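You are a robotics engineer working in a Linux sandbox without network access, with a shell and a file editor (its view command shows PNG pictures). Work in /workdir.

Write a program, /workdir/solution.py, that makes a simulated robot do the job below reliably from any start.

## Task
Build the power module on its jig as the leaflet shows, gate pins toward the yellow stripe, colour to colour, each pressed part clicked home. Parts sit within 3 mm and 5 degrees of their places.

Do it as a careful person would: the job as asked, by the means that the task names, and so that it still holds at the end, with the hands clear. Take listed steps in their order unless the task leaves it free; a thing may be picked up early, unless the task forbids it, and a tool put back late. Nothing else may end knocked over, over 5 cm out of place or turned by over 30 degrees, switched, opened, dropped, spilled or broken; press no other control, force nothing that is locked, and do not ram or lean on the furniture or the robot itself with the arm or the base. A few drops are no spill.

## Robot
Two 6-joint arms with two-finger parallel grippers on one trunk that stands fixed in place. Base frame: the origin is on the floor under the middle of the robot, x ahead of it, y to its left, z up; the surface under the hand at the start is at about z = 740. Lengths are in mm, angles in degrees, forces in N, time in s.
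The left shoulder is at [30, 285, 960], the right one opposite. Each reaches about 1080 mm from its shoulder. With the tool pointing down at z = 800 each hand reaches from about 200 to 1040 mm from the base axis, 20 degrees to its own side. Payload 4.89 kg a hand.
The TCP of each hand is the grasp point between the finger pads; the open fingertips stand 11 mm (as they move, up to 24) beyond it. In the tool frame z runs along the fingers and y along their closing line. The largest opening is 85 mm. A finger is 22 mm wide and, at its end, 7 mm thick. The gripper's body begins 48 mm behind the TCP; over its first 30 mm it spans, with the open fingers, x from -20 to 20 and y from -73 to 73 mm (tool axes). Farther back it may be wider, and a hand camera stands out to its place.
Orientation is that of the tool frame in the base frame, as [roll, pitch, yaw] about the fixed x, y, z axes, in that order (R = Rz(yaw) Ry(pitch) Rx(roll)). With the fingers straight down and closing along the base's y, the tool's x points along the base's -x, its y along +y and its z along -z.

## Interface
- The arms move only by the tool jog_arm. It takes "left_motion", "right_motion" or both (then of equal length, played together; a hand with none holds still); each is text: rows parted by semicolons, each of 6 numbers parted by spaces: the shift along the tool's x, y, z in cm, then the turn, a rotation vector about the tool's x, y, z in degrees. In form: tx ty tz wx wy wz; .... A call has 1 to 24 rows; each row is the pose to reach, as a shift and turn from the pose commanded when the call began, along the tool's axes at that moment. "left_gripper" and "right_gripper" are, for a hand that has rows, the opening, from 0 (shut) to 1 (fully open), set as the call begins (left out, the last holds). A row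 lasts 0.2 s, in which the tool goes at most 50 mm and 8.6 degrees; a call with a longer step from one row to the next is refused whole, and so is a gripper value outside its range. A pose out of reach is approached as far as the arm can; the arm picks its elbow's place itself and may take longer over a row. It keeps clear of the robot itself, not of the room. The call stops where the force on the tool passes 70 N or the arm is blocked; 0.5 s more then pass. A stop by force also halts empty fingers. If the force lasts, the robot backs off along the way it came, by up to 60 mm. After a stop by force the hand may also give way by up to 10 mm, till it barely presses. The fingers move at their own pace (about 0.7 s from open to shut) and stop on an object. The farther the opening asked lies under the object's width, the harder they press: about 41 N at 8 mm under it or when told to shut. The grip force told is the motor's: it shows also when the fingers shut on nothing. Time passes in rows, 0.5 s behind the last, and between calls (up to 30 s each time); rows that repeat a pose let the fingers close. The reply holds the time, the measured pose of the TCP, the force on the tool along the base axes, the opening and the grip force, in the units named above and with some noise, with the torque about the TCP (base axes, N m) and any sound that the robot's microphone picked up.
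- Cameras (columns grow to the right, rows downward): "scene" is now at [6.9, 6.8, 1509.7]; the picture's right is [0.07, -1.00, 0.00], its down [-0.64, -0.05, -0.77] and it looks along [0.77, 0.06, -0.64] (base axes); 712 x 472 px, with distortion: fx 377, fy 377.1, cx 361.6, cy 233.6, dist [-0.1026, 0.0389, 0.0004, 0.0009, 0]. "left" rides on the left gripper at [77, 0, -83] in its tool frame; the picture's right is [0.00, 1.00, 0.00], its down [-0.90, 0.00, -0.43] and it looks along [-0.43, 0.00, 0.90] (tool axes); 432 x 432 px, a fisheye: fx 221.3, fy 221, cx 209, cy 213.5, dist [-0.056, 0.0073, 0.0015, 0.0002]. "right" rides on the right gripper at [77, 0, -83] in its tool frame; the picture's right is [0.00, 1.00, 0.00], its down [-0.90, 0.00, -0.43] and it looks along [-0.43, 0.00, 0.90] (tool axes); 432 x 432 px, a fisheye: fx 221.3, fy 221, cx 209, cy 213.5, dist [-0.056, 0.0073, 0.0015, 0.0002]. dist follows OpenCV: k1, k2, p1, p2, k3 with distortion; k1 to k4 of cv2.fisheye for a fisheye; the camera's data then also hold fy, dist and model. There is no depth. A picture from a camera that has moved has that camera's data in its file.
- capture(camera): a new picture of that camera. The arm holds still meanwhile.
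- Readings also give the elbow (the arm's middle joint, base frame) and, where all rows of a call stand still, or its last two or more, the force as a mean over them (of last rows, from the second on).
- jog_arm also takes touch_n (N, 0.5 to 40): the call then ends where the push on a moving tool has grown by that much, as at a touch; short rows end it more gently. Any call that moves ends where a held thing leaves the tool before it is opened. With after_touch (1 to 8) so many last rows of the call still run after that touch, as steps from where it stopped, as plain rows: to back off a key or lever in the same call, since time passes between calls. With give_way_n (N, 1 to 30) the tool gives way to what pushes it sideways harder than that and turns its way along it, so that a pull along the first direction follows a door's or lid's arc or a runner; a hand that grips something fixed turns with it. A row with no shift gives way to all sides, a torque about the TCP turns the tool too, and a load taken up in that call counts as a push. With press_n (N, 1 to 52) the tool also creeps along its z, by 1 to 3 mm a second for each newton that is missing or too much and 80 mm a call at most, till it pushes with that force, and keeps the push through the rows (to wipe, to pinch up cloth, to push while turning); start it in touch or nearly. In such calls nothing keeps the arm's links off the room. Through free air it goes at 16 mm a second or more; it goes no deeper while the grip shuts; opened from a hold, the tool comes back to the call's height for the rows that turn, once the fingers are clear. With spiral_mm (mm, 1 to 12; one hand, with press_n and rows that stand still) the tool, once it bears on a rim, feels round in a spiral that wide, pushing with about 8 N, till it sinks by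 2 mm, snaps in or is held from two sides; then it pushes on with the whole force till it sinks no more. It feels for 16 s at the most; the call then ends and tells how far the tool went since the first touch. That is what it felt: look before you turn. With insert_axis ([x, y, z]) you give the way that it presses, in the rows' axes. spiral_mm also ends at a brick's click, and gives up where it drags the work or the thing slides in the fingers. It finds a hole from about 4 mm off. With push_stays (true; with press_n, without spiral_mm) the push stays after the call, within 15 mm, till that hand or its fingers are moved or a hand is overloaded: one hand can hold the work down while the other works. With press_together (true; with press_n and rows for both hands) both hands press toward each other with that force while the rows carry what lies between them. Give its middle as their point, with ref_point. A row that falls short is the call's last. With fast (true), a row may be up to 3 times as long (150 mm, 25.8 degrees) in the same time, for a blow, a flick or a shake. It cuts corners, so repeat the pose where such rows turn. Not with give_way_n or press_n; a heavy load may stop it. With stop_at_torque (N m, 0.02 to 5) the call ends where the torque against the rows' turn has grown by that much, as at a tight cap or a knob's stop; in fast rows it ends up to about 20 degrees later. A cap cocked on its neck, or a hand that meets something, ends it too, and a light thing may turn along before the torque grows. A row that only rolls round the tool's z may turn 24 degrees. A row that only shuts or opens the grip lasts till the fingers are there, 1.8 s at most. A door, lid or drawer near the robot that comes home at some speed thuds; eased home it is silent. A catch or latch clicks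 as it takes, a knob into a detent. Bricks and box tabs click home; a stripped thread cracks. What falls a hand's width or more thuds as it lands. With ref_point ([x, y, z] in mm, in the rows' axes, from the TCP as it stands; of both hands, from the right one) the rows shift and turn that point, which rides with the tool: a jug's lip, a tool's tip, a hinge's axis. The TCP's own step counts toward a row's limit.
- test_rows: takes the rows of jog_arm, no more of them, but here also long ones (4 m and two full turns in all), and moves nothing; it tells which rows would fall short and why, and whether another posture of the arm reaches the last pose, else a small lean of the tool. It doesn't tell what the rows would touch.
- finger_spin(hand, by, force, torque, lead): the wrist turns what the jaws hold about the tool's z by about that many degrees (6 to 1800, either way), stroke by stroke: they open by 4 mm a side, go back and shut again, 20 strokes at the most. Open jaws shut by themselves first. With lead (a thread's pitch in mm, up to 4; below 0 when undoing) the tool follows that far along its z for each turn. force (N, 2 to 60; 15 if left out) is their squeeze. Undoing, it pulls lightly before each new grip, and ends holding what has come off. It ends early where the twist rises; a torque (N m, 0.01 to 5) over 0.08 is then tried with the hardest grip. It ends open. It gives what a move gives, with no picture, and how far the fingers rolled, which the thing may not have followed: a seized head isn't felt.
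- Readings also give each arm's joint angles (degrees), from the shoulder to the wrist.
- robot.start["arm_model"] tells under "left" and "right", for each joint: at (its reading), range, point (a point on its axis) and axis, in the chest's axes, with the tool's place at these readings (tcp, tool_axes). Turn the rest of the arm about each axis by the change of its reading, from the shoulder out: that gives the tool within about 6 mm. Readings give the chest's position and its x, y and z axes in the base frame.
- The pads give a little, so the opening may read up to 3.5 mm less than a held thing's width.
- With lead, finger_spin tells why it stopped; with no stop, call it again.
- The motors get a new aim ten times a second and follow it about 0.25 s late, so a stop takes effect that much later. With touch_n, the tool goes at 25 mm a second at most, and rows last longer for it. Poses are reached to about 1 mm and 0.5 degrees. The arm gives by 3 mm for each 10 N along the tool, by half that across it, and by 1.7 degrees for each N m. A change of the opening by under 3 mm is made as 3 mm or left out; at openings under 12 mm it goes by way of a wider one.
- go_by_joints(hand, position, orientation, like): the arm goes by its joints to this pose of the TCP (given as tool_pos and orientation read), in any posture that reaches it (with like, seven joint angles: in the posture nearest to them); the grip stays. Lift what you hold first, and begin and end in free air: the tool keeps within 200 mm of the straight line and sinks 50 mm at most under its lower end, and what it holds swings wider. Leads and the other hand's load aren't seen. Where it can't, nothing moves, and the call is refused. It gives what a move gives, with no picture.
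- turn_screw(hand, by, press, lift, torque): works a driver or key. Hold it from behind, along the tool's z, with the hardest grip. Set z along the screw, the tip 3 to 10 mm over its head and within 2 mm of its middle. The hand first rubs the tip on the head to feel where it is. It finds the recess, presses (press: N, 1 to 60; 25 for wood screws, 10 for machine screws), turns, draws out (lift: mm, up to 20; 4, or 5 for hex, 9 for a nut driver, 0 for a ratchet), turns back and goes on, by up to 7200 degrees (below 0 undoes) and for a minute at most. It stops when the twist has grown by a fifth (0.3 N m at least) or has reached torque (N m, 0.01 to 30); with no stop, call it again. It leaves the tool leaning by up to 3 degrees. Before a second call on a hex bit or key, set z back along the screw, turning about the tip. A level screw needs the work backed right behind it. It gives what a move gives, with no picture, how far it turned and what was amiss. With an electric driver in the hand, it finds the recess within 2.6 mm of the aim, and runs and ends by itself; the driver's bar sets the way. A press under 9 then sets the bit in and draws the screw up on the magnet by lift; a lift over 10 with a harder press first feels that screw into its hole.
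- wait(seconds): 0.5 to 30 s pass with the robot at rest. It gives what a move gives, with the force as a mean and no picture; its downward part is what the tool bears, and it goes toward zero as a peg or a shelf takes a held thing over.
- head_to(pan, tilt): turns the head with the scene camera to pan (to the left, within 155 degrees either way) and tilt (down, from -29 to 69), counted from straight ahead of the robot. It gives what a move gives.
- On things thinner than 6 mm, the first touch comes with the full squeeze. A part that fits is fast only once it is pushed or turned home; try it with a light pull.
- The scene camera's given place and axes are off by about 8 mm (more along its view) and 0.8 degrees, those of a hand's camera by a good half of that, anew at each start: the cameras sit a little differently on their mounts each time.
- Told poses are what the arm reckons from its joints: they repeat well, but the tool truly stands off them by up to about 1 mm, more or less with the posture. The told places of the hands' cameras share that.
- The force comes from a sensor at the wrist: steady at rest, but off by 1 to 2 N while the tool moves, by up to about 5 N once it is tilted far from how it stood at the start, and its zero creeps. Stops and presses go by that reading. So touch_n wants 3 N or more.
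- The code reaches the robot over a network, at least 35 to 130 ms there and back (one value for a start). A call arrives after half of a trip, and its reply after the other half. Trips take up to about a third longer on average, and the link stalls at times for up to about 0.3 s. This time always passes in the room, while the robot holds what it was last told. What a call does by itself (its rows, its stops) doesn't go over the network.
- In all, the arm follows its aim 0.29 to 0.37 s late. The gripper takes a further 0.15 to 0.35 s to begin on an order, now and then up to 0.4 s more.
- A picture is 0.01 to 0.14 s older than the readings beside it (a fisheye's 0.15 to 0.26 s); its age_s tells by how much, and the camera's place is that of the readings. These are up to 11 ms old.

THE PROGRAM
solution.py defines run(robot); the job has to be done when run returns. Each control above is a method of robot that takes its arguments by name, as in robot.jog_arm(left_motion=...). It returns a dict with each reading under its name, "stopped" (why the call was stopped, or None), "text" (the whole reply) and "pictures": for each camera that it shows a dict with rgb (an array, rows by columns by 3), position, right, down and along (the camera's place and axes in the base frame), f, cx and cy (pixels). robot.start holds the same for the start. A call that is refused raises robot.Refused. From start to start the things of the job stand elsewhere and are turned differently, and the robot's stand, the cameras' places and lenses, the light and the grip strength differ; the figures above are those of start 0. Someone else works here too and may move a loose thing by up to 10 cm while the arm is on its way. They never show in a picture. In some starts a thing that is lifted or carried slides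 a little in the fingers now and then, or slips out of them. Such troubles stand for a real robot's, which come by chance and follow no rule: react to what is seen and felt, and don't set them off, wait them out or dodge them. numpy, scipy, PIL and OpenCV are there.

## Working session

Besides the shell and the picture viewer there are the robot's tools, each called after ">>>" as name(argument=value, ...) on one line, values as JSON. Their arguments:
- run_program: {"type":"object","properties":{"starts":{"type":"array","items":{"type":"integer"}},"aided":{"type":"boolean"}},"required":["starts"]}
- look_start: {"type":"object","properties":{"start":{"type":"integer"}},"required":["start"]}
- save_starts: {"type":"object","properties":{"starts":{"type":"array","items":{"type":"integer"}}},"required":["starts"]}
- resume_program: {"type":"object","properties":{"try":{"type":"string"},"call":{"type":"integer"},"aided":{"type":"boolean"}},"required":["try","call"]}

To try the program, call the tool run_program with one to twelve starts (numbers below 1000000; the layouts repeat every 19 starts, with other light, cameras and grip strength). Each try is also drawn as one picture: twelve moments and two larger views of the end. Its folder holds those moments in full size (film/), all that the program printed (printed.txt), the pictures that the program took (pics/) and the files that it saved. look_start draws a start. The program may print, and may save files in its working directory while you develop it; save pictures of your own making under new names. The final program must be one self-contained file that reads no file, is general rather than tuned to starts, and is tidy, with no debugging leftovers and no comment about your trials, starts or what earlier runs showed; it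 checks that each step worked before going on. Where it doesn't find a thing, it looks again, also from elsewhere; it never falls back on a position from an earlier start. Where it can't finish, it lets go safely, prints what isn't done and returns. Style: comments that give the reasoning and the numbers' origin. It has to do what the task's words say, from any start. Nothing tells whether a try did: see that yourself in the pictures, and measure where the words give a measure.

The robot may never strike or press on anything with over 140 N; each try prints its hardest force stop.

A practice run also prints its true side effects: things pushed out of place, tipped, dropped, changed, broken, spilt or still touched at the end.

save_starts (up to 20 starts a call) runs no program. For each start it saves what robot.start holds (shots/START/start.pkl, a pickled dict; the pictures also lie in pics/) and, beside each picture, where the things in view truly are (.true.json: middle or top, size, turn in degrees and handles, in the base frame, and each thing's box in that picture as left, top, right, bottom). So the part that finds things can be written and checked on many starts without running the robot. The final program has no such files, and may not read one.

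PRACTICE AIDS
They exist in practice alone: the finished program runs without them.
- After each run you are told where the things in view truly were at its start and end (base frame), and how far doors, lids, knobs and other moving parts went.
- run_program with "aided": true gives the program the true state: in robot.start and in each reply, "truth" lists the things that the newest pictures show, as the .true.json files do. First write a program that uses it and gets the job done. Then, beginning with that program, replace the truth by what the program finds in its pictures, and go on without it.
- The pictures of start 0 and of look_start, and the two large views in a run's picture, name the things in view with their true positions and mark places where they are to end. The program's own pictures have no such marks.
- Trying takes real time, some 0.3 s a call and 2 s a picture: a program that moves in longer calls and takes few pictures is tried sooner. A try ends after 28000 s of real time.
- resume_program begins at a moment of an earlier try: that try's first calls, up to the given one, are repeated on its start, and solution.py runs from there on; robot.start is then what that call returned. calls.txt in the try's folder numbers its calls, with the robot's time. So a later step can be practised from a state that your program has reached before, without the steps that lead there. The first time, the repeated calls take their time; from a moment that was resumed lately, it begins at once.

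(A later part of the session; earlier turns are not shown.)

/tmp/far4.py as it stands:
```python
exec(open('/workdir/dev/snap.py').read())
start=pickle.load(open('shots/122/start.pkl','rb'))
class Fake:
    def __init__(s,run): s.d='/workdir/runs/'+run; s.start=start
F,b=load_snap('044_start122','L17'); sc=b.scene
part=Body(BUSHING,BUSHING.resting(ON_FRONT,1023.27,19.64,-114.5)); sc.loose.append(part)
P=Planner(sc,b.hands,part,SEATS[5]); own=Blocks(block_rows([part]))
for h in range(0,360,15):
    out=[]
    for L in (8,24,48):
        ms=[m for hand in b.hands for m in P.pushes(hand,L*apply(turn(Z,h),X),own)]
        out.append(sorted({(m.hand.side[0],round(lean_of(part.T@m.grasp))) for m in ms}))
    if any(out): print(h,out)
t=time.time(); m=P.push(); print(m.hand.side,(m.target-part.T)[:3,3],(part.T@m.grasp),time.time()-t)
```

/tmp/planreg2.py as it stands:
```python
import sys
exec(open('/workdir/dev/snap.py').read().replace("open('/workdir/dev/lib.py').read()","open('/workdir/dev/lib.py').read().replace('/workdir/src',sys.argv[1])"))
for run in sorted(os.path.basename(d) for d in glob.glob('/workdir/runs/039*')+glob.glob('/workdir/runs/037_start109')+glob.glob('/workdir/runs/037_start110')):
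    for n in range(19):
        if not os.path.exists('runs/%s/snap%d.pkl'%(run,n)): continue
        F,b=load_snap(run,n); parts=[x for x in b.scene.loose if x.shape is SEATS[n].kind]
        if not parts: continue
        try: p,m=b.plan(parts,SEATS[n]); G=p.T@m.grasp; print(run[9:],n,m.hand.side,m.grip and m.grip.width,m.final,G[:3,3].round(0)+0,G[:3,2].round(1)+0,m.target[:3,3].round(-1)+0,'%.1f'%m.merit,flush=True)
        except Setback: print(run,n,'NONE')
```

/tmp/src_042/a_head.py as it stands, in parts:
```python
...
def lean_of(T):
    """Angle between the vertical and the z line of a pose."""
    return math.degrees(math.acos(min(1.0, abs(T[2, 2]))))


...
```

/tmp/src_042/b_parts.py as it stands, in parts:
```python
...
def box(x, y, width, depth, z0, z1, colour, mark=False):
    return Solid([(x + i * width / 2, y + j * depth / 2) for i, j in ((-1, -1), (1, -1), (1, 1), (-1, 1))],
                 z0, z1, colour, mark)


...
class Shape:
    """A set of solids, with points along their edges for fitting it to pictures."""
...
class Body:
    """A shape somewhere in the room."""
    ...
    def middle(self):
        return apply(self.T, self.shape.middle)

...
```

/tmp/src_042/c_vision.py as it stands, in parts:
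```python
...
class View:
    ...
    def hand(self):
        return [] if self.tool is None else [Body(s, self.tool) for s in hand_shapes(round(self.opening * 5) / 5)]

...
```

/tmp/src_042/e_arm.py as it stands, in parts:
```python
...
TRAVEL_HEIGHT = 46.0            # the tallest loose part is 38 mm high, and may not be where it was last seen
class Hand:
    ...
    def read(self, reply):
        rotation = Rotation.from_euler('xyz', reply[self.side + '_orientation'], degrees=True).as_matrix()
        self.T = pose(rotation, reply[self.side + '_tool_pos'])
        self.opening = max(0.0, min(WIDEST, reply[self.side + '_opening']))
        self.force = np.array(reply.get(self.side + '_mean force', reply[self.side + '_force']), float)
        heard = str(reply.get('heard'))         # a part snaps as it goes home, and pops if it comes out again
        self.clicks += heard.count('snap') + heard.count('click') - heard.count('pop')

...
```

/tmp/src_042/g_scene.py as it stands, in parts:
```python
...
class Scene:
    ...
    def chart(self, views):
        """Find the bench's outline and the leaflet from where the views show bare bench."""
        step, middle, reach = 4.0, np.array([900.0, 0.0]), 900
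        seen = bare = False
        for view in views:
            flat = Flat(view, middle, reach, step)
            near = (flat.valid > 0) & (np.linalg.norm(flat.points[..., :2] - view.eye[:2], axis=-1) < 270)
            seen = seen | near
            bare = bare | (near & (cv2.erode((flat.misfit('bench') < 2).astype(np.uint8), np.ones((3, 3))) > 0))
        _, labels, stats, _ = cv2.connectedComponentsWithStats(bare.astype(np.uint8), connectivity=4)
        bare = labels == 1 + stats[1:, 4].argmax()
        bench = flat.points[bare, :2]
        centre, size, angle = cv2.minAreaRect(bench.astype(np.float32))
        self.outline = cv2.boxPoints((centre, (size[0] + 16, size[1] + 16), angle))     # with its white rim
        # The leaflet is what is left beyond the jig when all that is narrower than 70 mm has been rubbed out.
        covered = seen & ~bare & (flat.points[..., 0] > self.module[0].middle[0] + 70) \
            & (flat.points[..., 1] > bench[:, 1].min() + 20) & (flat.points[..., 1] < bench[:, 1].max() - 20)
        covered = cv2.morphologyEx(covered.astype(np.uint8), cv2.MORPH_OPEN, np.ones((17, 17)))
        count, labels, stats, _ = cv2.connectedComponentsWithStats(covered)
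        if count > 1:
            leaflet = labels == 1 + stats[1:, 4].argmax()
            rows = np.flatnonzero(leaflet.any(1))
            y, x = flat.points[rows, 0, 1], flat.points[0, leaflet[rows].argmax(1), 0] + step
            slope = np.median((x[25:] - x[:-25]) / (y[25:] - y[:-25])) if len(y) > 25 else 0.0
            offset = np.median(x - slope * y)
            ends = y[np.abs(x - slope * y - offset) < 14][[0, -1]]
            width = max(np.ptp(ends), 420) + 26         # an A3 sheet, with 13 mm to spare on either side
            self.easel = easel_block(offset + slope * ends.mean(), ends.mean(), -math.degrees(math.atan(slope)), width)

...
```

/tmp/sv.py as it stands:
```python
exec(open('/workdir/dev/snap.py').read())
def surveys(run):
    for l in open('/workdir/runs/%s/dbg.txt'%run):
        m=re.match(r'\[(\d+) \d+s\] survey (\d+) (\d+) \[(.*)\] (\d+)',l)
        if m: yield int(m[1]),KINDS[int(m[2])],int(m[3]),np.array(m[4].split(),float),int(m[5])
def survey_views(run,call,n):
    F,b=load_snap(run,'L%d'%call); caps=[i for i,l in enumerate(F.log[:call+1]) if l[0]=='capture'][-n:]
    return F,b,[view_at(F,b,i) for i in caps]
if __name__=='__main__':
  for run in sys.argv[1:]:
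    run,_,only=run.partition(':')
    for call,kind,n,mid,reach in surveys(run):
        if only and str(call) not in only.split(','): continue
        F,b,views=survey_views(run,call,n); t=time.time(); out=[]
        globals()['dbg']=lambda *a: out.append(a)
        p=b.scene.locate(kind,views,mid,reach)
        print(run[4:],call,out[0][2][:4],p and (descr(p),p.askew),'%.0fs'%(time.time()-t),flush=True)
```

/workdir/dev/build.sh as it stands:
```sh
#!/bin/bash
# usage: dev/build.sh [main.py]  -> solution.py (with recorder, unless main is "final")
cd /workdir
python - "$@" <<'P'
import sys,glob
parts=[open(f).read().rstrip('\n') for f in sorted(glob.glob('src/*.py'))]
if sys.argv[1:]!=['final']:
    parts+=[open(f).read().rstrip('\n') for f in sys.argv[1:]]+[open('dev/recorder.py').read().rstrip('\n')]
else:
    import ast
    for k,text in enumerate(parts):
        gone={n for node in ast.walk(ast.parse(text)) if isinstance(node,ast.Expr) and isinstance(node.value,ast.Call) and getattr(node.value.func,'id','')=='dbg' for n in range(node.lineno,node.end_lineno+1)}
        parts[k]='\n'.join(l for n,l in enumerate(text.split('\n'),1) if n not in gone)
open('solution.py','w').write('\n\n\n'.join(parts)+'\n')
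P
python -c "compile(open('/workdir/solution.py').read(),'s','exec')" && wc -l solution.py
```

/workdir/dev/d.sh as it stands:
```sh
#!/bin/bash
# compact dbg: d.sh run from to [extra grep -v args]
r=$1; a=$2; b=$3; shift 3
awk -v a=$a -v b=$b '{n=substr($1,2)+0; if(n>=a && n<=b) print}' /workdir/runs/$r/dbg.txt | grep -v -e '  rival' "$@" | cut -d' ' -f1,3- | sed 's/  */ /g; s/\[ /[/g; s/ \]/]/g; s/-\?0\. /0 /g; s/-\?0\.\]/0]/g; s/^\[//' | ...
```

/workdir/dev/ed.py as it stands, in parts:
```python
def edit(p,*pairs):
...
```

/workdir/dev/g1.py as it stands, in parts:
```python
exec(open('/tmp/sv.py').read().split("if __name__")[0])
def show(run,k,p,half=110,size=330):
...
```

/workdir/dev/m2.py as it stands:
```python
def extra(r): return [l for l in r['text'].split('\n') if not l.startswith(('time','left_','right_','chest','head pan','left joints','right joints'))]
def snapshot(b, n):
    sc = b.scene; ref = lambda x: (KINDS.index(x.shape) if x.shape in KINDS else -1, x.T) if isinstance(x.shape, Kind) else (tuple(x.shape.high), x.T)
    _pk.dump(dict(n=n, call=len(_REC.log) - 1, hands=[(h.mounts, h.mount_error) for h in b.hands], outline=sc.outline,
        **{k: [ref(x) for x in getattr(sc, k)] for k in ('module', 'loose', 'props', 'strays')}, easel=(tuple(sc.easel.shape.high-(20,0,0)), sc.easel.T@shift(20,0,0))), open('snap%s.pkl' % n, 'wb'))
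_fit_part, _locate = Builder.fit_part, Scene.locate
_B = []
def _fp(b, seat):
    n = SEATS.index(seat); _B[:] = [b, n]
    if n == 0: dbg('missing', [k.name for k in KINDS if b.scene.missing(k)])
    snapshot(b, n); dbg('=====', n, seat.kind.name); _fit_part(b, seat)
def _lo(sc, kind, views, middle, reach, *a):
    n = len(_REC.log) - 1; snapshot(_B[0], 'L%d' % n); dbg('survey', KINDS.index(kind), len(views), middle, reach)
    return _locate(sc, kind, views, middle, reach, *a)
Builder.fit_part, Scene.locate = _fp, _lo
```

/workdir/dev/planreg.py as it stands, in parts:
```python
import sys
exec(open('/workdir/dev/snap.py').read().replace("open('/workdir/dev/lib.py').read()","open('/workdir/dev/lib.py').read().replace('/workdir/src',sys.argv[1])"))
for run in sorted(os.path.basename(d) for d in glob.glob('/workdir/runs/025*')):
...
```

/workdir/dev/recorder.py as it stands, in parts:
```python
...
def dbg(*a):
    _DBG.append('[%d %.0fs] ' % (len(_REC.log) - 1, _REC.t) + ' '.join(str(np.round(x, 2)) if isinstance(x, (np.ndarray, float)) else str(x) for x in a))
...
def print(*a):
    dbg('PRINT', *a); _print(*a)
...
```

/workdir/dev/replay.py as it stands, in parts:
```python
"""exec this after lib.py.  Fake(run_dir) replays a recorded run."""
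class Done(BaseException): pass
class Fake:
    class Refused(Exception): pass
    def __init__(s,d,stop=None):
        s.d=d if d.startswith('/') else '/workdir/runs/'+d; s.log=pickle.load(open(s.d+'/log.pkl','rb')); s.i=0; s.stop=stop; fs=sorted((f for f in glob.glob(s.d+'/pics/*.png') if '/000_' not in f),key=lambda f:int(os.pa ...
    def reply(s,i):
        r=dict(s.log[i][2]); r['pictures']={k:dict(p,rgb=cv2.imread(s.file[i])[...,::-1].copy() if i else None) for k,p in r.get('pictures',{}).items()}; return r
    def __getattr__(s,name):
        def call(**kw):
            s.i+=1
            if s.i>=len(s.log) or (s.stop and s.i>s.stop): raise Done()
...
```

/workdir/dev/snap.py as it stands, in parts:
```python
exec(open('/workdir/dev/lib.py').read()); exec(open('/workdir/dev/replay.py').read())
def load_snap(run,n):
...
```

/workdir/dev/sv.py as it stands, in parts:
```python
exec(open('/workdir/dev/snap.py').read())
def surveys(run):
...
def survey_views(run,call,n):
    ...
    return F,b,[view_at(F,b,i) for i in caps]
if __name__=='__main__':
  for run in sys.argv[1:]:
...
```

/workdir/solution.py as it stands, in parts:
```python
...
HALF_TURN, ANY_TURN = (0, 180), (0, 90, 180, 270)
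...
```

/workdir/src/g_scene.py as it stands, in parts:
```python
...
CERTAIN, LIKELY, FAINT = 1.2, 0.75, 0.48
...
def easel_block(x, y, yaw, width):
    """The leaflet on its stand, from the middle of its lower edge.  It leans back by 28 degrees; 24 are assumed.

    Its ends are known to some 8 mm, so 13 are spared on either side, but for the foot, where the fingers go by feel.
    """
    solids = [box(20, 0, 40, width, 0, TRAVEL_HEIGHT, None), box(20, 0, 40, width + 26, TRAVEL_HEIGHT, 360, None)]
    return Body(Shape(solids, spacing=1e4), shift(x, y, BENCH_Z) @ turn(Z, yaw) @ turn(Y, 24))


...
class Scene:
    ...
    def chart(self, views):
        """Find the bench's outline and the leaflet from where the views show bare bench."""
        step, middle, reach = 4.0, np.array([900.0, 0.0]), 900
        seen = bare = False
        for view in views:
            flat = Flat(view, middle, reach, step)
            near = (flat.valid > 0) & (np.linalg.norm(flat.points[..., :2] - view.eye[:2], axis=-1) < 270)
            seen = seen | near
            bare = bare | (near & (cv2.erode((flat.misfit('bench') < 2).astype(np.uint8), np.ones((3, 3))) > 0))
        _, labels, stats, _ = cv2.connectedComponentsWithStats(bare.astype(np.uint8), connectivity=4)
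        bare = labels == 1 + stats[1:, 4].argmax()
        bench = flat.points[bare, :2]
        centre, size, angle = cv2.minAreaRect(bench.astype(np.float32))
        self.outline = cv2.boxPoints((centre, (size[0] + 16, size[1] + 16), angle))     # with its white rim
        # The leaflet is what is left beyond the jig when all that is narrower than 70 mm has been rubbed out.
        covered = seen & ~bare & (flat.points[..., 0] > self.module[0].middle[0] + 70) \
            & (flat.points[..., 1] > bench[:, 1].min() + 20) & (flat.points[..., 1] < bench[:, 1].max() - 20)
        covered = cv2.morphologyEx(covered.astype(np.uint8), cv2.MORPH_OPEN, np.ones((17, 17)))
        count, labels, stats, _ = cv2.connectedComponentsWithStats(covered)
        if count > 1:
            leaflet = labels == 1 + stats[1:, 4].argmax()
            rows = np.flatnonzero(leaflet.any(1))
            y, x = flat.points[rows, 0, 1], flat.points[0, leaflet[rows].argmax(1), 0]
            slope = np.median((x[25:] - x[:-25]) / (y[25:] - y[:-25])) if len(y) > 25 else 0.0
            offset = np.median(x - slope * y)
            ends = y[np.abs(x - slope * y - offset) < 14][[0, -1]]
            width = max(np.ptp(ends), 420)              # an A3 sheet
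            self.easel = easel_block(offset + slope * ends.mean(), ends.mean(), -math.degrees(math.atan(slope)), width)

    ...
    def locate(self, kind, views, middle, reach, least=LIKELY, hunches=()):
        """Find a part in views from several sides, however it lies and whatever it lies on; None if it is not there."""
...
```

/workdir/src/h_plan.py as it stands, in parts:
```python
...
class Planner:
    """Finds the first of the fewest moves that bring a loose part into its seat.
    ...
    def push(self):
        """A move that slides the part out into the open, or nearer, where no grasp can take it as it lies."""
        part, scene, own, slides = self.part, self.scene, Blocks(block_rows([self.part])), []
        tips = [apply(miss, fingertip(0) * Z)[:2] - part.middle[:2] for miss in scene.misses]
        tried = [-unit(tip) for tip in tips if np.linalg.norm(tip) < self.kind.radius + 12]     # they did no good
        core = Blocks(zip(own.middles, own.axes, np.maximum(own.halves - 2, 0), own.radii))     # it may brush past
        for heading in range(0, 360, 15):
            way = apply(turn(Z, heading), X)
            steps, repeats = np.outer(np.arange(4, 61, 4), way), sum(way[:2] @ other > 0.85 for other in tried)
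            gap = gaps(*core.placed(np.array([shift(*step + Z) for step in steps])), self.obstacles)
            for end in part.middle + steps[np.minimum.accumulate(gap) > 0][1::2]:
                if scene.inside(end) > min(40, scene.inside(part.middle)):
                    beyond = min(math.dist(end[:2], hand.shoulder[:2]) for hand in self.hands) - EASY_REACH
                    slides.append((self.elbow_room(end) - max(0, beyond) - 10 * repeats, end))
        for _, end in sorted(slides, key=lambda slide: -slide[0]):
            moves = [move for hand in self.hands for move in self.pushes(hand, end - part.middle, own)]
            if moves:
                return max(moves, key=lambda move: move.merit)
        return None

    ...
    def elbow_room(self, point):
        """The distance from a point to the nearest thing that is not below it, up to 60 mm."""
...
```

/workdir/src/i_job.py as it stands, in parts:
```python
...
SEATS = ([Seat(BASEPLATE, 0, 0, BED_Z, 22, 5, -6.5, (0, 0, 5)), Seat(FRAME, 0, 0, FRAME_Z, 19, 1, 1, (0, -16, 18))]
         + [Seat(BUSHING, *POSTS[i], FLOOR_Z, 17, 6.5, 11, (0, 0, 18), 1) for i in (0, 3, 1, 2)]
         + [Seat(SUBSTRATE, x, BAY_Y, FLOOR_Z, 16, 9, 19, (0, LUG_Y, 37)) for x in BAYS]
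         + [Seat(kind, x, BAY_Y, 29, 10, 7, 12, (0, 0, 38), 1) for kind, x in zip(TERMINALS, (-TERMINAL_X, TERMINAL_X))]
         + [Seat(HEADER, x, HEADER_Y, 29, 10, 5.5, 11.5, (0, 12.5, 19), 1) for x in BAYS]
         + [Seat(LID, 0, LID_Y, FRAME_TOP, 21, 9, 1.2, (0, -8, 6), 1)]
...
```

>>> resume_program(try="042_start122", call=258)

```text
start 122: the program ran to its end; ended at 846 s after 103 calls; force stops 0; side effects: none; picture: runs/046_start122/film.png
truly, at the start (base frame, mm): module baseplate middle [915.0, 438.0, 754.0], turned -91.0 degrees; case frame middle [824.0, 410.0, 749.0], turned -93.0 degrees; die substrate middle [716.0, 568.0, 758.0], turned 134.0 degrees; die substrate middle [740.0, 488.0, 758.0], turned -48.0 degrees; die substrate middle [787.0, 219.0, 758.0], turned -7.0 degrees; corner bushing middle [715.0, 264.0, 747.0], turned 164.0 degrees; corner bushing middle [732.0, 138.0, 747.0], turned 166.0 degrees; corner bushing middle [879.0, -49.0, 747.0], turned 142.0 degrees; gate pin header middle [779.0, -110.0, 743.0], turned 92.0 degrees; gate pin header middle [759.0, 15.0, 743.0], turned -60.0 degrees; gate pin header middle [832.0, -142.0, 743.0], turned 61.0 degrees; red supply terminal middle [823.0, -93.0, 759.0], turned -82.0 degrees; blue supply terminal middle [772.0, -162.0, 759.0], turned -65.0 degrees; module lid middle [907.0, -202.0, 755.0], turned -87.0 degrees; orange lug cover middle [726.0, -157.0, 745.0], turned 49.0 degrees; green lug cover middle [846.0, -247.0, 745.0], turned 159.0 degrees
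truly, at the end (base frame, mm): module baseplate middle [870.0, 100.0, 760.0], turned 90.0 degrees; case frame middle [870.0, 99.0, 770.0], turned -90.0 degrees; die substrate middle [716.0, 568.0, 758.0], turned 134.0 degrees; die substrate middle [787.0, 219.0, 758.0], turned -7.0 degrees; corner bushing middle [1018.0, 40.0, 747.0], turned -104.0 degrees; corner bushing middle [886.0, 187.0, 772.0], turned -24.0 degrees; corner bushing middle [854.0, 11.0, 772.0], turned -6.0 degrees; corner bushing middle [854.0, 187.0, 772.0], turned 156.0 degrees; gate pin header middle [779.0, -110.0, 743.0], turned 92.0 degrees; gate pin header middle [759.0, 15.0, 743.0], turned -60.0 degrees; gate pin header middle [832.0, -142.0, 743.0], turned 61.0 degrees; red supply terminal middle [823.0, -93.0, 759.0], turned -82.0 degrees; blue supply terminal middle [772.0, -162.0, 759.0], turned -65.0 degrees; module lid middle [907.0, -202.0, 755.0], turned -87.0 degrees; orange lug cover middle [726.0, -157.0, 745.0], turned 49.0 degrees; green lug cover middle [846.0, -247.0, 745.0], turned 159.0 degrees
the bushing has to be pushed into the open first
no way was found to take the bushing
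no way was found to take the bushing
no way was found to take the bushing
no way was found to take the bushing
no way was found to take the bushing
no way was found to take the bushing
no way was found to take the bushing
no way was found to take the bushing
no way was found to take the bushing
no way was found to take the bushing
no way was found to take the bushing
no way was found to take the bushing
no way was found to take the bushing
no way was found to take the bushing
no way was found to take the bushing
dead end the bushing could not be fitted
```

```bash
cd /workdir; dev/d.sh 046_start122 0 175 -e found -e '  dropped' -e located -e survey -e hover -e PRINT -e opening
```

```text
1 ===== 5 bushing
3 plan push right [1022.96 20.42 746.9] [-10 17.32 0] 45.0
6 plan push right [1022.95 19.92 746.9] [-14. 24.25 0] 45.0
19 -> 1.23 False [1017.9 40.13 746.9] -102.97
25 -> 1.27 False [1018.27 40.42 746.9] -102.28
31 -> 1.23 False [1018.4 40.31 746.9] -102.04
37 -> 1.22 False [1018.33 40.25 746.9] -102.3
43 -> 1.24 False [1018.44 40.39 746.9] -102.11
49 -> 1.27 False [1018.4 40.53 746.9] -101.5
55 -> 1.25 False [1018.35 40.24 746.9] -102.22
61 -> 1.24 False [1018.41 40.22 746.9] -102.23
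67 -> 1.26 False [1018.44 40.4 746.9] -102.33
73 -> 1.25 False [1018.24 40.25 746.9] -101.72
79 -> 1.23 False [1018.43 40.2 746.9] -102.08
85 -> 1.25 False [1018.26 40.36 746.9] -102.17
91 -> 1.25 False [1018.36 40.41 746.9] -101.83
97 -> 1.28 False [1018.33 40.57 746.9] -102.08
103 -> 1.28 False [1018.48 40.5 746.9] -102.39
103 cpu 186.66
```

```bash
cd /workdir; python - <<'P'
exec(open('dev/ed.py').read())
edit('src/h_plan.py',
('''                    slides.append((self.elbow_room(end) - max(0, beyond) - 10 * repeats, end))
''','''                    room = self.elbow_room(end)         # its first 25 mm count most: a finger needs them
                    slides.append((room + 3 * min(room, 25) - max(0, beyond) - 30 * repeats, end))
'''))
P
dev/build.sh dev/m2.py /tmp/resume_main.py
```

```text
2234 solution.py
```

>>> resume_program(try="042_start122", call=258)

```text
start 122: the program ran to its end; ended at 846 s after 104 calls; force stops 0; side effects: none; picture: runs/047_start122/film.png
truly, at the start (base frame, mm): module baseplate middle [915.0, 438.0, 754.0], turned -91.0 degrees; case frame middle [824.0, 410.0, 749.0], turned -93.0 degrees; die substrate middle [716.0, 568.0, 758.0], turned 134.0 degrees; die substrate middle [740.0, 488.0, 758.0], turned -48.0 degrees; die substrate middle [787.0, 219.0, 758.0], turned -7.0 degrees; corner bushing middle [715.0, 264.0, 747.0], turned 164.0 degrees; corner bushing middle [732.0, 138.0, 747.0], turned 166.0 degrees; corner bushing middle [879.0, -49.0, 747.0], turned 142.0 degrees; gate pin header middle [779.0, -110.0, 743.0], turned 92.0 degrees; gate pin header middle [759.0, 15.0, 743.0], turned -60.0 degrees; gate pin header middle [832.0, -142.0, 743.0], turned 61.0 degrees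; red supply terminal middle [823.0, -93.0, 759.0], turned -82.0 degrees; blue supply terminal middle [772.0, -162.0, 759.0], turned -65.0 degrees; module lid middle [907.0, -202.0, 755.0], turned -87.0 degrees; orange lug cover middle [726.0, -157.0, 745.0], turned 49.0 degrees; green lug cover middle [846.0, -247.0, 745.0], turned 159.0 degrees
truly, at the end (base frame, mm): module baseplate middle [870.0, 100.0, 760.0], turned 90.0 degrees; case frame middle [870.0, 99.0, 770.0], turned -90.0 degrees; die substrate middle [716.0, 568.0, 758.0], turned 134.0 degrees; die substrate middle [787.0, 219.0, 758.0], turned -7.0 degrees; corner bushing middle [1016.0, 39.0, 747.0], turned -94.0 degrees; corner bushing middle [886.0, 187.0, 772.0], turned -24.0 degrees; corner bushing middle [854.0, 11.0, 772.0], turned -6.0 degrees; corner bushing middle [854.0, 187.0, 772.0], turned 156.0 degrees; gate pin header middle [779.0, -110.0, 743.0], turned 92.0 degrees; gate pin header middle [759.0, 15.0, 743.0], turned -60.0 degrees; gate pin header middle [832.0, -142.0, 743.0], turned 61.0 degrees; red supply terminal middle [823.0, -93.0, 759.0], turned -82.0 degrees; blue supply terminal middle [772.0, -162.0, 759.0], turned -65.0 degrees; module lid middle [907.0, -202.0, 755.0], turned -87.0 degrees; orange lug cover middle [726.0, -157.0, 745.0], turned 49.0 degrees; green lug cover middle [846.0, -247.0, 745.0], turned 159.0 degrees
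the bushing has to be pushed into the open first
no way was found to take the bushing
no way was found to take the bushing
no way was found to take the bushing
no way was found to take the bushing
no way was found to take the bushing
no way was found to take the bushing
no way was found to take the bushing
no way was found to take the bushing
no way was found to take the bushing
no way was found to take the bushing
no way was found to take the bushing
no way was found to take the bushing
no way was found to take the bushing
no way was found to take the bushing
no way was found to take the bushing
dead end the bushing could not be fitted
```

```bash
cd /workdir; dev/d.sh 047_start122 0 175 -e found -e '  dropped' -e located -e survey -e hover -e PRINT -e opening
```

```text
1 ===== 5 bushing
3 plan push right [1022.96 20.42 746.9] [14.14 -14.14 0] 45.0
6 plan push right [1023.18 20.1 746.9] [-14. 24.25 0] 45.0
20 -> 1.21 False [1017.18 40 746.9] -93.15
26 -> 1.3 False [1017.05 40.14 746.9] -92.44
32 -> 1.28 False [1016.98 39.99 746.9] -92.32
38 -> 1.29 False [1017.11 40.06 746.9] -92.89
44 -> 1.29 False [1016.97 39.93 746.9] -92.38
50 -> 1.29 False [1017.06 40.17 746.9] -92.24
56 -> 1.29 False [1017.01 40.05 746.9] -91.74
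62 -> 1.3 False [1016.96 39.73 746.9] -92.56
68 -> 1.29 False [1017.08 40.22 746.9] -92.42
74 -> 1.3 False [1016.9 39.98 746.9] -92.36
80 -> 1.28 False [1016.88 39.96 746.9] -93.59
86 -> 1.26 False [1017.37 40.14 746.9] -92.12
92 -> 1.28 False [1017.07 40.12 746.9] -92.08
98 -> 1.31 False [1016.91 40.25 746.9] -92.48
104 -> 1.29 False [1017.01 40.09 746.9] -93.1
104 cpu 179.22
```

```bash
cd /workdir; python - <<'P'
exec(open('dev/ed.py').read())
edit('src/g_scene.py',("leaflet[rows].argmax(1), 0]\n","leaflet[rows].argmax(1), 0] + step\n"),
(('''    Its ends are known to some 8 mm''','    return Body(Shape(solids'),
'''    Its ends are known to some 8 mm.  The arm keeps 13 mm away from them, but at its foot, where the fingers go by
    feel, they may try as much further.
    """
    solids = [box(20, 0, 40, width - 26, 0, TRAVEL_HEIGHT, None), box(20, 0, 40, width + 26, TRAVEL_HEIGHT, 360, None)]
'''))
P
python /tmp/mk122.py | tail -1
```

```text
(np.float64(1062.8), np.float64(246.0), -11.309932474020215, np.float64(420.0))
```

>>> resume_program(try="042_start122", call=258)

```text
start 122: the program ran to its end; ended at 700 s after 77 calls; force stops 0; side effects: none; picture: runs/048_start122/film.png
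truly, at the start (base frame, mm): module baseplate middle [915.0, 438.0, 754.0], turned -91.0 degrees; case frame middle [824.0, 410.0, 749.0], turned -93.0 degrees; die substrate middle [716.0, 568.0, 758.0], turned 134.0 degrees; die substrate middle [740.0, 488.0, 758.0], turned -48.0 degrees; die substrate middle [787.0, 219.0, 758.0], turned -7.0 degrees; corner bushing middle [715.0, 264.0, 747.0], turned 164.0 degrees; corner bushing middle [732.0, 138.0, 747.0], turned 166.0 degrees; corner bushing middle [879.0, -49.0, 747.0], turned 142.0 degrees; gate pin header middle [779.0, -110.0, 743.0], turned 92.0 degrees; gate pin header middle [759.0, 15.0, 743.0], turned -60.0 degrees; gate pin header middle [832.0, -142.0, 743.0], turned 61.0 degrees; red supply terminal middle [823.0, -93.0, 759.0], turned -82.0 degrees; blue supply terminal middle [772.0, -162.0, 759.0], turned -65.0 degrees; module lid middle [907.0, -202.0, 755.0], turned -87.0 degrees; orange lug cover middle [726.0, -157.0, 745.0], turned 49.0 degrees; green lug cover middle [846.0, -247.0, 745.0], turned 159.0 degrees
truly, at the end (base frame, mm): module baseplate middle [870.0, 100.0, 760.0], turned 90.0 degrees; case frame middle [870.0, 99.0, 770.0], turned -90.0 degrees; die substrate middle [716.0, 568.0, 758.0], turned 134.0 degrees; die substrate middle [787.0, 219.0, 758.0], turned -7.0 degrees; corner bushing middle [886.0, 11.0, 772.0], turned -167.0 degrees; corner bushing middle [886.0, 187.0, 772.0], turned -25.0 degrees; corner bushing middle [854.0, 11.0, 772.0], turned -6.0 degrees; corner bushing middle [854.0, 187.0, 772.0], turned 156.0 degrees; gate pin header middle [779.0, -110.0, 743.0], turned 92.0 degrees; gate pin header middle [759.0, 15.0, 743.0], turned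 -60.0 degrees; gate pin header middle [832.0, -142.0, 743.0], turned 61.0 degrees; red supply terminal middle [823.0, -93.0, 759.0], turned -82.0 degrees; blue supply terminal middle [772.0, -162.0, 759.0], turned -65.0 degrees; module lid middle [907.0, -202.0, 755.0], turned -87.0 degrees; orange lug cover middle [726.0, -157.0, 745.0], turned 49.0 degrees; green lug cover middle [846.0, -247.0, 745.0], turned 159.0 degrees
the fingers did not get hold of the bushing as they should
the fingers did not get hold of the bushing as they should
the bushing has to be pushed into the open first
ok
```

```bash
cd /workdir; dev/d.sh 048_start122 0 175 -e found -e '  dropped' -e located -e survey -e hover -e PRINT -e opening | head -30
```

```text
1 ===== 5 bushing
3 plan bushing stops 1 left w 13.8 lean 45.0 45.0 to [748. 80 740.05] merit 1.53 20
5 plan bushing stops 2 left w 13.8 lean 37.5 37.5 to [752.5 72.21 746.9] merit 2.8 145
10 at grasp [8.92 0.55 -10.82] [-0.05 -0.1 0.07]
19 -> 1.32 False [1023.38 20.41 746.9] -118.77
19 plan bushing stops 2 left w 13.8 lean 37.5 37.5 to [752.5 72.21 746.9] merit 0.85 145
22 at grasp [8.17 0.81 -10.51] [-0.1 0.1 -0.14]
31 -> 1.31 False [1023.17 20.23 746.9] -119.11
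31 plan push right [1023.17 20.23 746.9] [-30 51.96 0] 45.0
46 -> 1.3 False [1012.84 53.05 746.9] -123.49
46 plan bushing stops 1 left w 13.8 lean 52.5 37.5 to [748. 80 740.05] merit 1.68 21
49 at grasp [0.66 0.22 -1.31] [0.15 -0.2 -0.11]
55 set down -0.09 [0.1 0.9 1.4]
57 plan bushing stops 0 left w 13.8 lean 7.5 7.5 to [886.12 12.06 763.] merit 1.57 2
59 plan bushing stops 0 left w 13.8 lean 7.5 7.5 to [886.12 12.06 763.] merit 1.57 2
63 at grasp [-0.16 -0.08 -0.01] [0.09 0.1 -0.1]
68 module 0.95 [-0.09 -0.63 0] 0.07
70 feel [0.18 0.29 1.98] F [0.3 0.8 0.8] o 13.6
76 heard snap
76 press 30 True 0.45 [-5.3 4.48 23.02] lean 3 0.82 clicks 1
77 cpu 33.02
```

```bash
cd /workdir; sed -i "s#glob.glob('/workdir/runs/039\*')+glob.glob('/workdir/runs/037_start109')+glob.glob('/workdir/runs/037_start110')#[d for d in glob.glob('/workdir/runs/03[79]*') if '108' not in d]#" /tmp/planreg2.py
(python /tmp/planreg2.py /tmp/src_042 > /tmp/reg_old.txt 2>&1 &) ; time python /tmp/planreg2.py /workdir/src > /tmp/reg_new.txt 2>&1; sleep 15; wc -l /tmp/reg_*.txt; diff /tmp/reg_old.txt /tmp/reg_new.txt; grep -e NONE -e None /tmp/reg_new.txt; grep -l "plan push" runs/*/dbg.txt | tr '\n' ' '
```

```text
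  380 /tmp/reg_new.txt
  380 /tmp/reg_old.txt
  760 total
104 13 right None False [1060. -219.  768.] [ 0.5  0.1 -0.9] [ 990. -200.  740.] -1.5
039_start113 14 NONE
runs/023_start0/dbg.txt runs/024_start28/dbg.txt runs/025_start27/dbg.txt runs/026_start47/dbg.txt runs/026_start48/dbg.txt runs/030_start45/dbg.txt runs/032_start47/dbg.txt runs/033_start47/dbg.txt runs/037_start104/dbg.txt runs/044_start122/dbg.txt runs/045_start122/dbg.txt runs/046_start122/dbg.txt runs/047_start122/dbg.txt runs/048_start122/dbg.txt 
real	1m43.353s
user	1m40.757s
sys	0m1.050s
```

```bash
cd /workdir; cat > /tmp/pushreg.py <<'P'
import sys
exec(open('/workdir/dev/snap.py').read().replace("open('/workdir/dev/lib.py').read()","open('/workdir/dev/lib.py').read().replace('/workdir/src',sys.argv[1])"))
exec(open('/tmp/sv.py').read().split("if __name__")[0].split('\n',1)[1])
for run in '025_start27 026_start47 026_start48 030_start45 032_start47 033_start47'.split():
    calls=sorted({int(l[1:].split()[0]) for l in open(f'runs/{run}/dbg.txt') if 'plan push' in l})
    for call,kind,n,mid,reach in [s for s in surveys(run) if s[0] in calls][:3]:
        F,b,views=survey_views(run,call,n); p=b.scene.locate(kind,views,mid,reach,FAINT)
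        if not p: continue
        b.scene.loose.append(p); m=Planner(b.scene,b.hands,p,SEATS[len(b.scene.module)-1]).push()
        print(run,call,kind.name,p.middle.round(),m and (m.hand.side,(m.target-p.T)[:2,3].round().tolist(),round(lean_of(p.T@m.grasp))),flush=True)
P
(python /tmp/pushreg.py /tmp/src_042 > /tmp/p_old.txt 2>&1 &) ; time python /tmp/pushreg.py /workdir/src > /tmp/p_new.txt 2>&1; sleep 15; tail -20 /tmp/p_old.txt | cut -c1-150; echo; diff /tmp/p_old.txt /tmp/p_new.txt | grep '>' | cut -c1-150
```

```text
025_start27 232 bushing [785. -46. 749.] ('left', [-52.0, 0.0], 0)
025_start27 245 bushing [736. -47. 749.] ('left', [-12.0, -3.0], 0)
026_start47 530 lid [892. -50. 749.] ('left', [0.0, -60.0], 15)
026_start47 542 lid [892. -49. 750.] ('left', [0.0, -52.0], 15)
026_start47 554 lid [892. -50. 750.] ('left', [0.0, -60.0], 15)
026_start48 1017 shorting bar [864.  22. 790.] ('left', [0.0, 12.0], 15)
026_start48 1032 shorting bar [864.  21. 790.] ('right', [0.0, 12.0], 0)
026_start48 1046 shorting bar [864.  22. 790.] ('left', [0.0, 12.0], 15)
030_start45 15 bushing [815.   3. 770.] None
030_start45 26 bushing [814.   3. 770.] None
030_start45 38 bushing [815.   3. 770.] None
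032_start47 26 lid [892. -50. 750.] ('left', [0.0, -60.0], 15)
032_start47 39 lid [907. -28. 743.] ('left', [-9.0, -35.0], 15)
032_start47 52 lid [923.   9. 743.] ('right', [0.0, 60.0], 15)
033_start47 26 lid [892. -50. 750.] ('left', [0.0, -60.0], 15)

> 025_start27 232 bushing [785. -46. 749.] ('left', [-37.0, 37.0], 0)
> 025_start27 245 bushing [736. -47. 749.] ('left', [12.0, 0.0], 0)
> 026_start47 542 lid [892. -49. 750.] ('left', [0.0, -60.0], 15)
> 032_start47 39 lid [907. -28. 743.] ('left', [-7.0, -27.0], 15)
real	3m15.636s
user	3m14.062s
sys	0m0.276s
```

```bash
cd /workdir; rm -rf /tmp/src_049; cp -r src /tmp/src_049; dev/build.sh final; awk 'length>120' solution.py; grep -c dbg solution.py; diff /tmp/final_042.py solution.py | grep '^>' | cut -c3-; md5sum solution.py
```

```text
2147 solution.py
        for (lean, bearing), yaw in itertools.product([(0, 0), *itertools.product((15, 30, 45), (0, -35, 35))], ANY_TURN):
0
    """The leaflet on its stand, from the middle of its lower edge.  It leans back by 28 degrees; 24 are assumed.

    Its ends are known to some 8 mm.  The arm keeps 13 mm away from them, but at its foot, where the fingers go by
    feel, they may try as much further.
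    """
    solids = [box(20, 0, 40, width - 26, 0, TRAVEL_HEIGHT, None), box(20, 0, 40, width + 26, TRAVEL_HEIGHT, 360, None)]
    return Body(Shape(solids, spacing=1e4), shift(x, y, BENCH_Z) @ turn(Z, yaw) @ turn(Y, 24))
        self.misses = []            # tool poses at which a grasp failed or a push began
            width = max(np.ptp(ends), 420)              # an A3 sheet
        """The best grasps that can be taken at pose T: (grasps, merits, spare room beside the pads).

        A grasp that has failed here comes last, and is given up when it has failed twice.
        """
        failures = np.zeros(len(poses))
                failures += np.sum(((T @ poses)[:, :3, 1:3] * miss[:3, 1:3]).sum(1) ** 2, 1) > 1.95
        poses, merits = poses[failures < 2], (merits - 2 * failures)[failures < 2]
        tips = [apply(miss, fingertip(0) * Z)[:2] - part.middle[:2] for miss in scene.misses]
        tried = [-unit(tip) for tip in tips if np.linalg.norm(tip) < self.kind.radius + 12]     # they did no good
            way = apply(turn(Z, heading), X)
            steps, repeats = np.outer(np.arange(4, 61, 4), way), sum(way[:2] @ other > 0.85 for other in tried)
                    room = self.elbow_room(end)         # its first 25 mm count most: a finger needs them
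                    slides.append((room + 3 * min(room, 25) - max(0, beyond) - 30 * repeats, end))
        for (lean, bearing), yaw in itertools.product([(0, 0), *itertools.product((15, 30, 45), (0, -35, 35))], ANY_TURN):
            if not -0.51 < way @ T[:3, 2] < 0.3:        # fingers that slant along the push wedge the part down
                continue
            edge = corners[corners[:, 2] < corners[:, 2].min() + 7].mean(0)
                low = shift(*part.middle[:2] - edge[:2], BENCH_Z + height - corners[:, 2].min()) @ T
        self.scene.strays, self.scene.misses = [], []       # they may have ruled out too much
f95096d9a83e377ac99f26361aa25ed9  solution.py
```

```bash
cd /workdir; python - <<'P'
exec(open('dev/ed.py').read())
edit('src/h_plan.py',("        for (lean, bearing), yaw in itertools.product([(0, 0), *itertools.product((15, 30, 45), (0, -35, 35))], ANY_TURN):\n",
"        leans = [(0, 0), *itertools.product((15, 30, 45), (0, -35, 35))]\n        for (lean, bearing), yaw in itertools.product(leans, ANY_TURN):\n"),
("< self.kind.radius + 12]     # they did no good","< self.kind.radius + 12]     # pushes in vain"))
P
rm -rf /tmp/src_049; cp -r src /tmp/src_049; dev/build.sh final; awk 'length>120' solution.py; python /tmp/far4.py | tail -4 | head -1; cp solution.py /tmp/final_049.py; md5sum solution.py
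```

```text
2148 solution.py
right [-30.    51.96   0.  ] [[   0.47   -0.6     0.64 1025.04]
c42b9da2aebf6ccde09c2a252df2e821  solution.py
```

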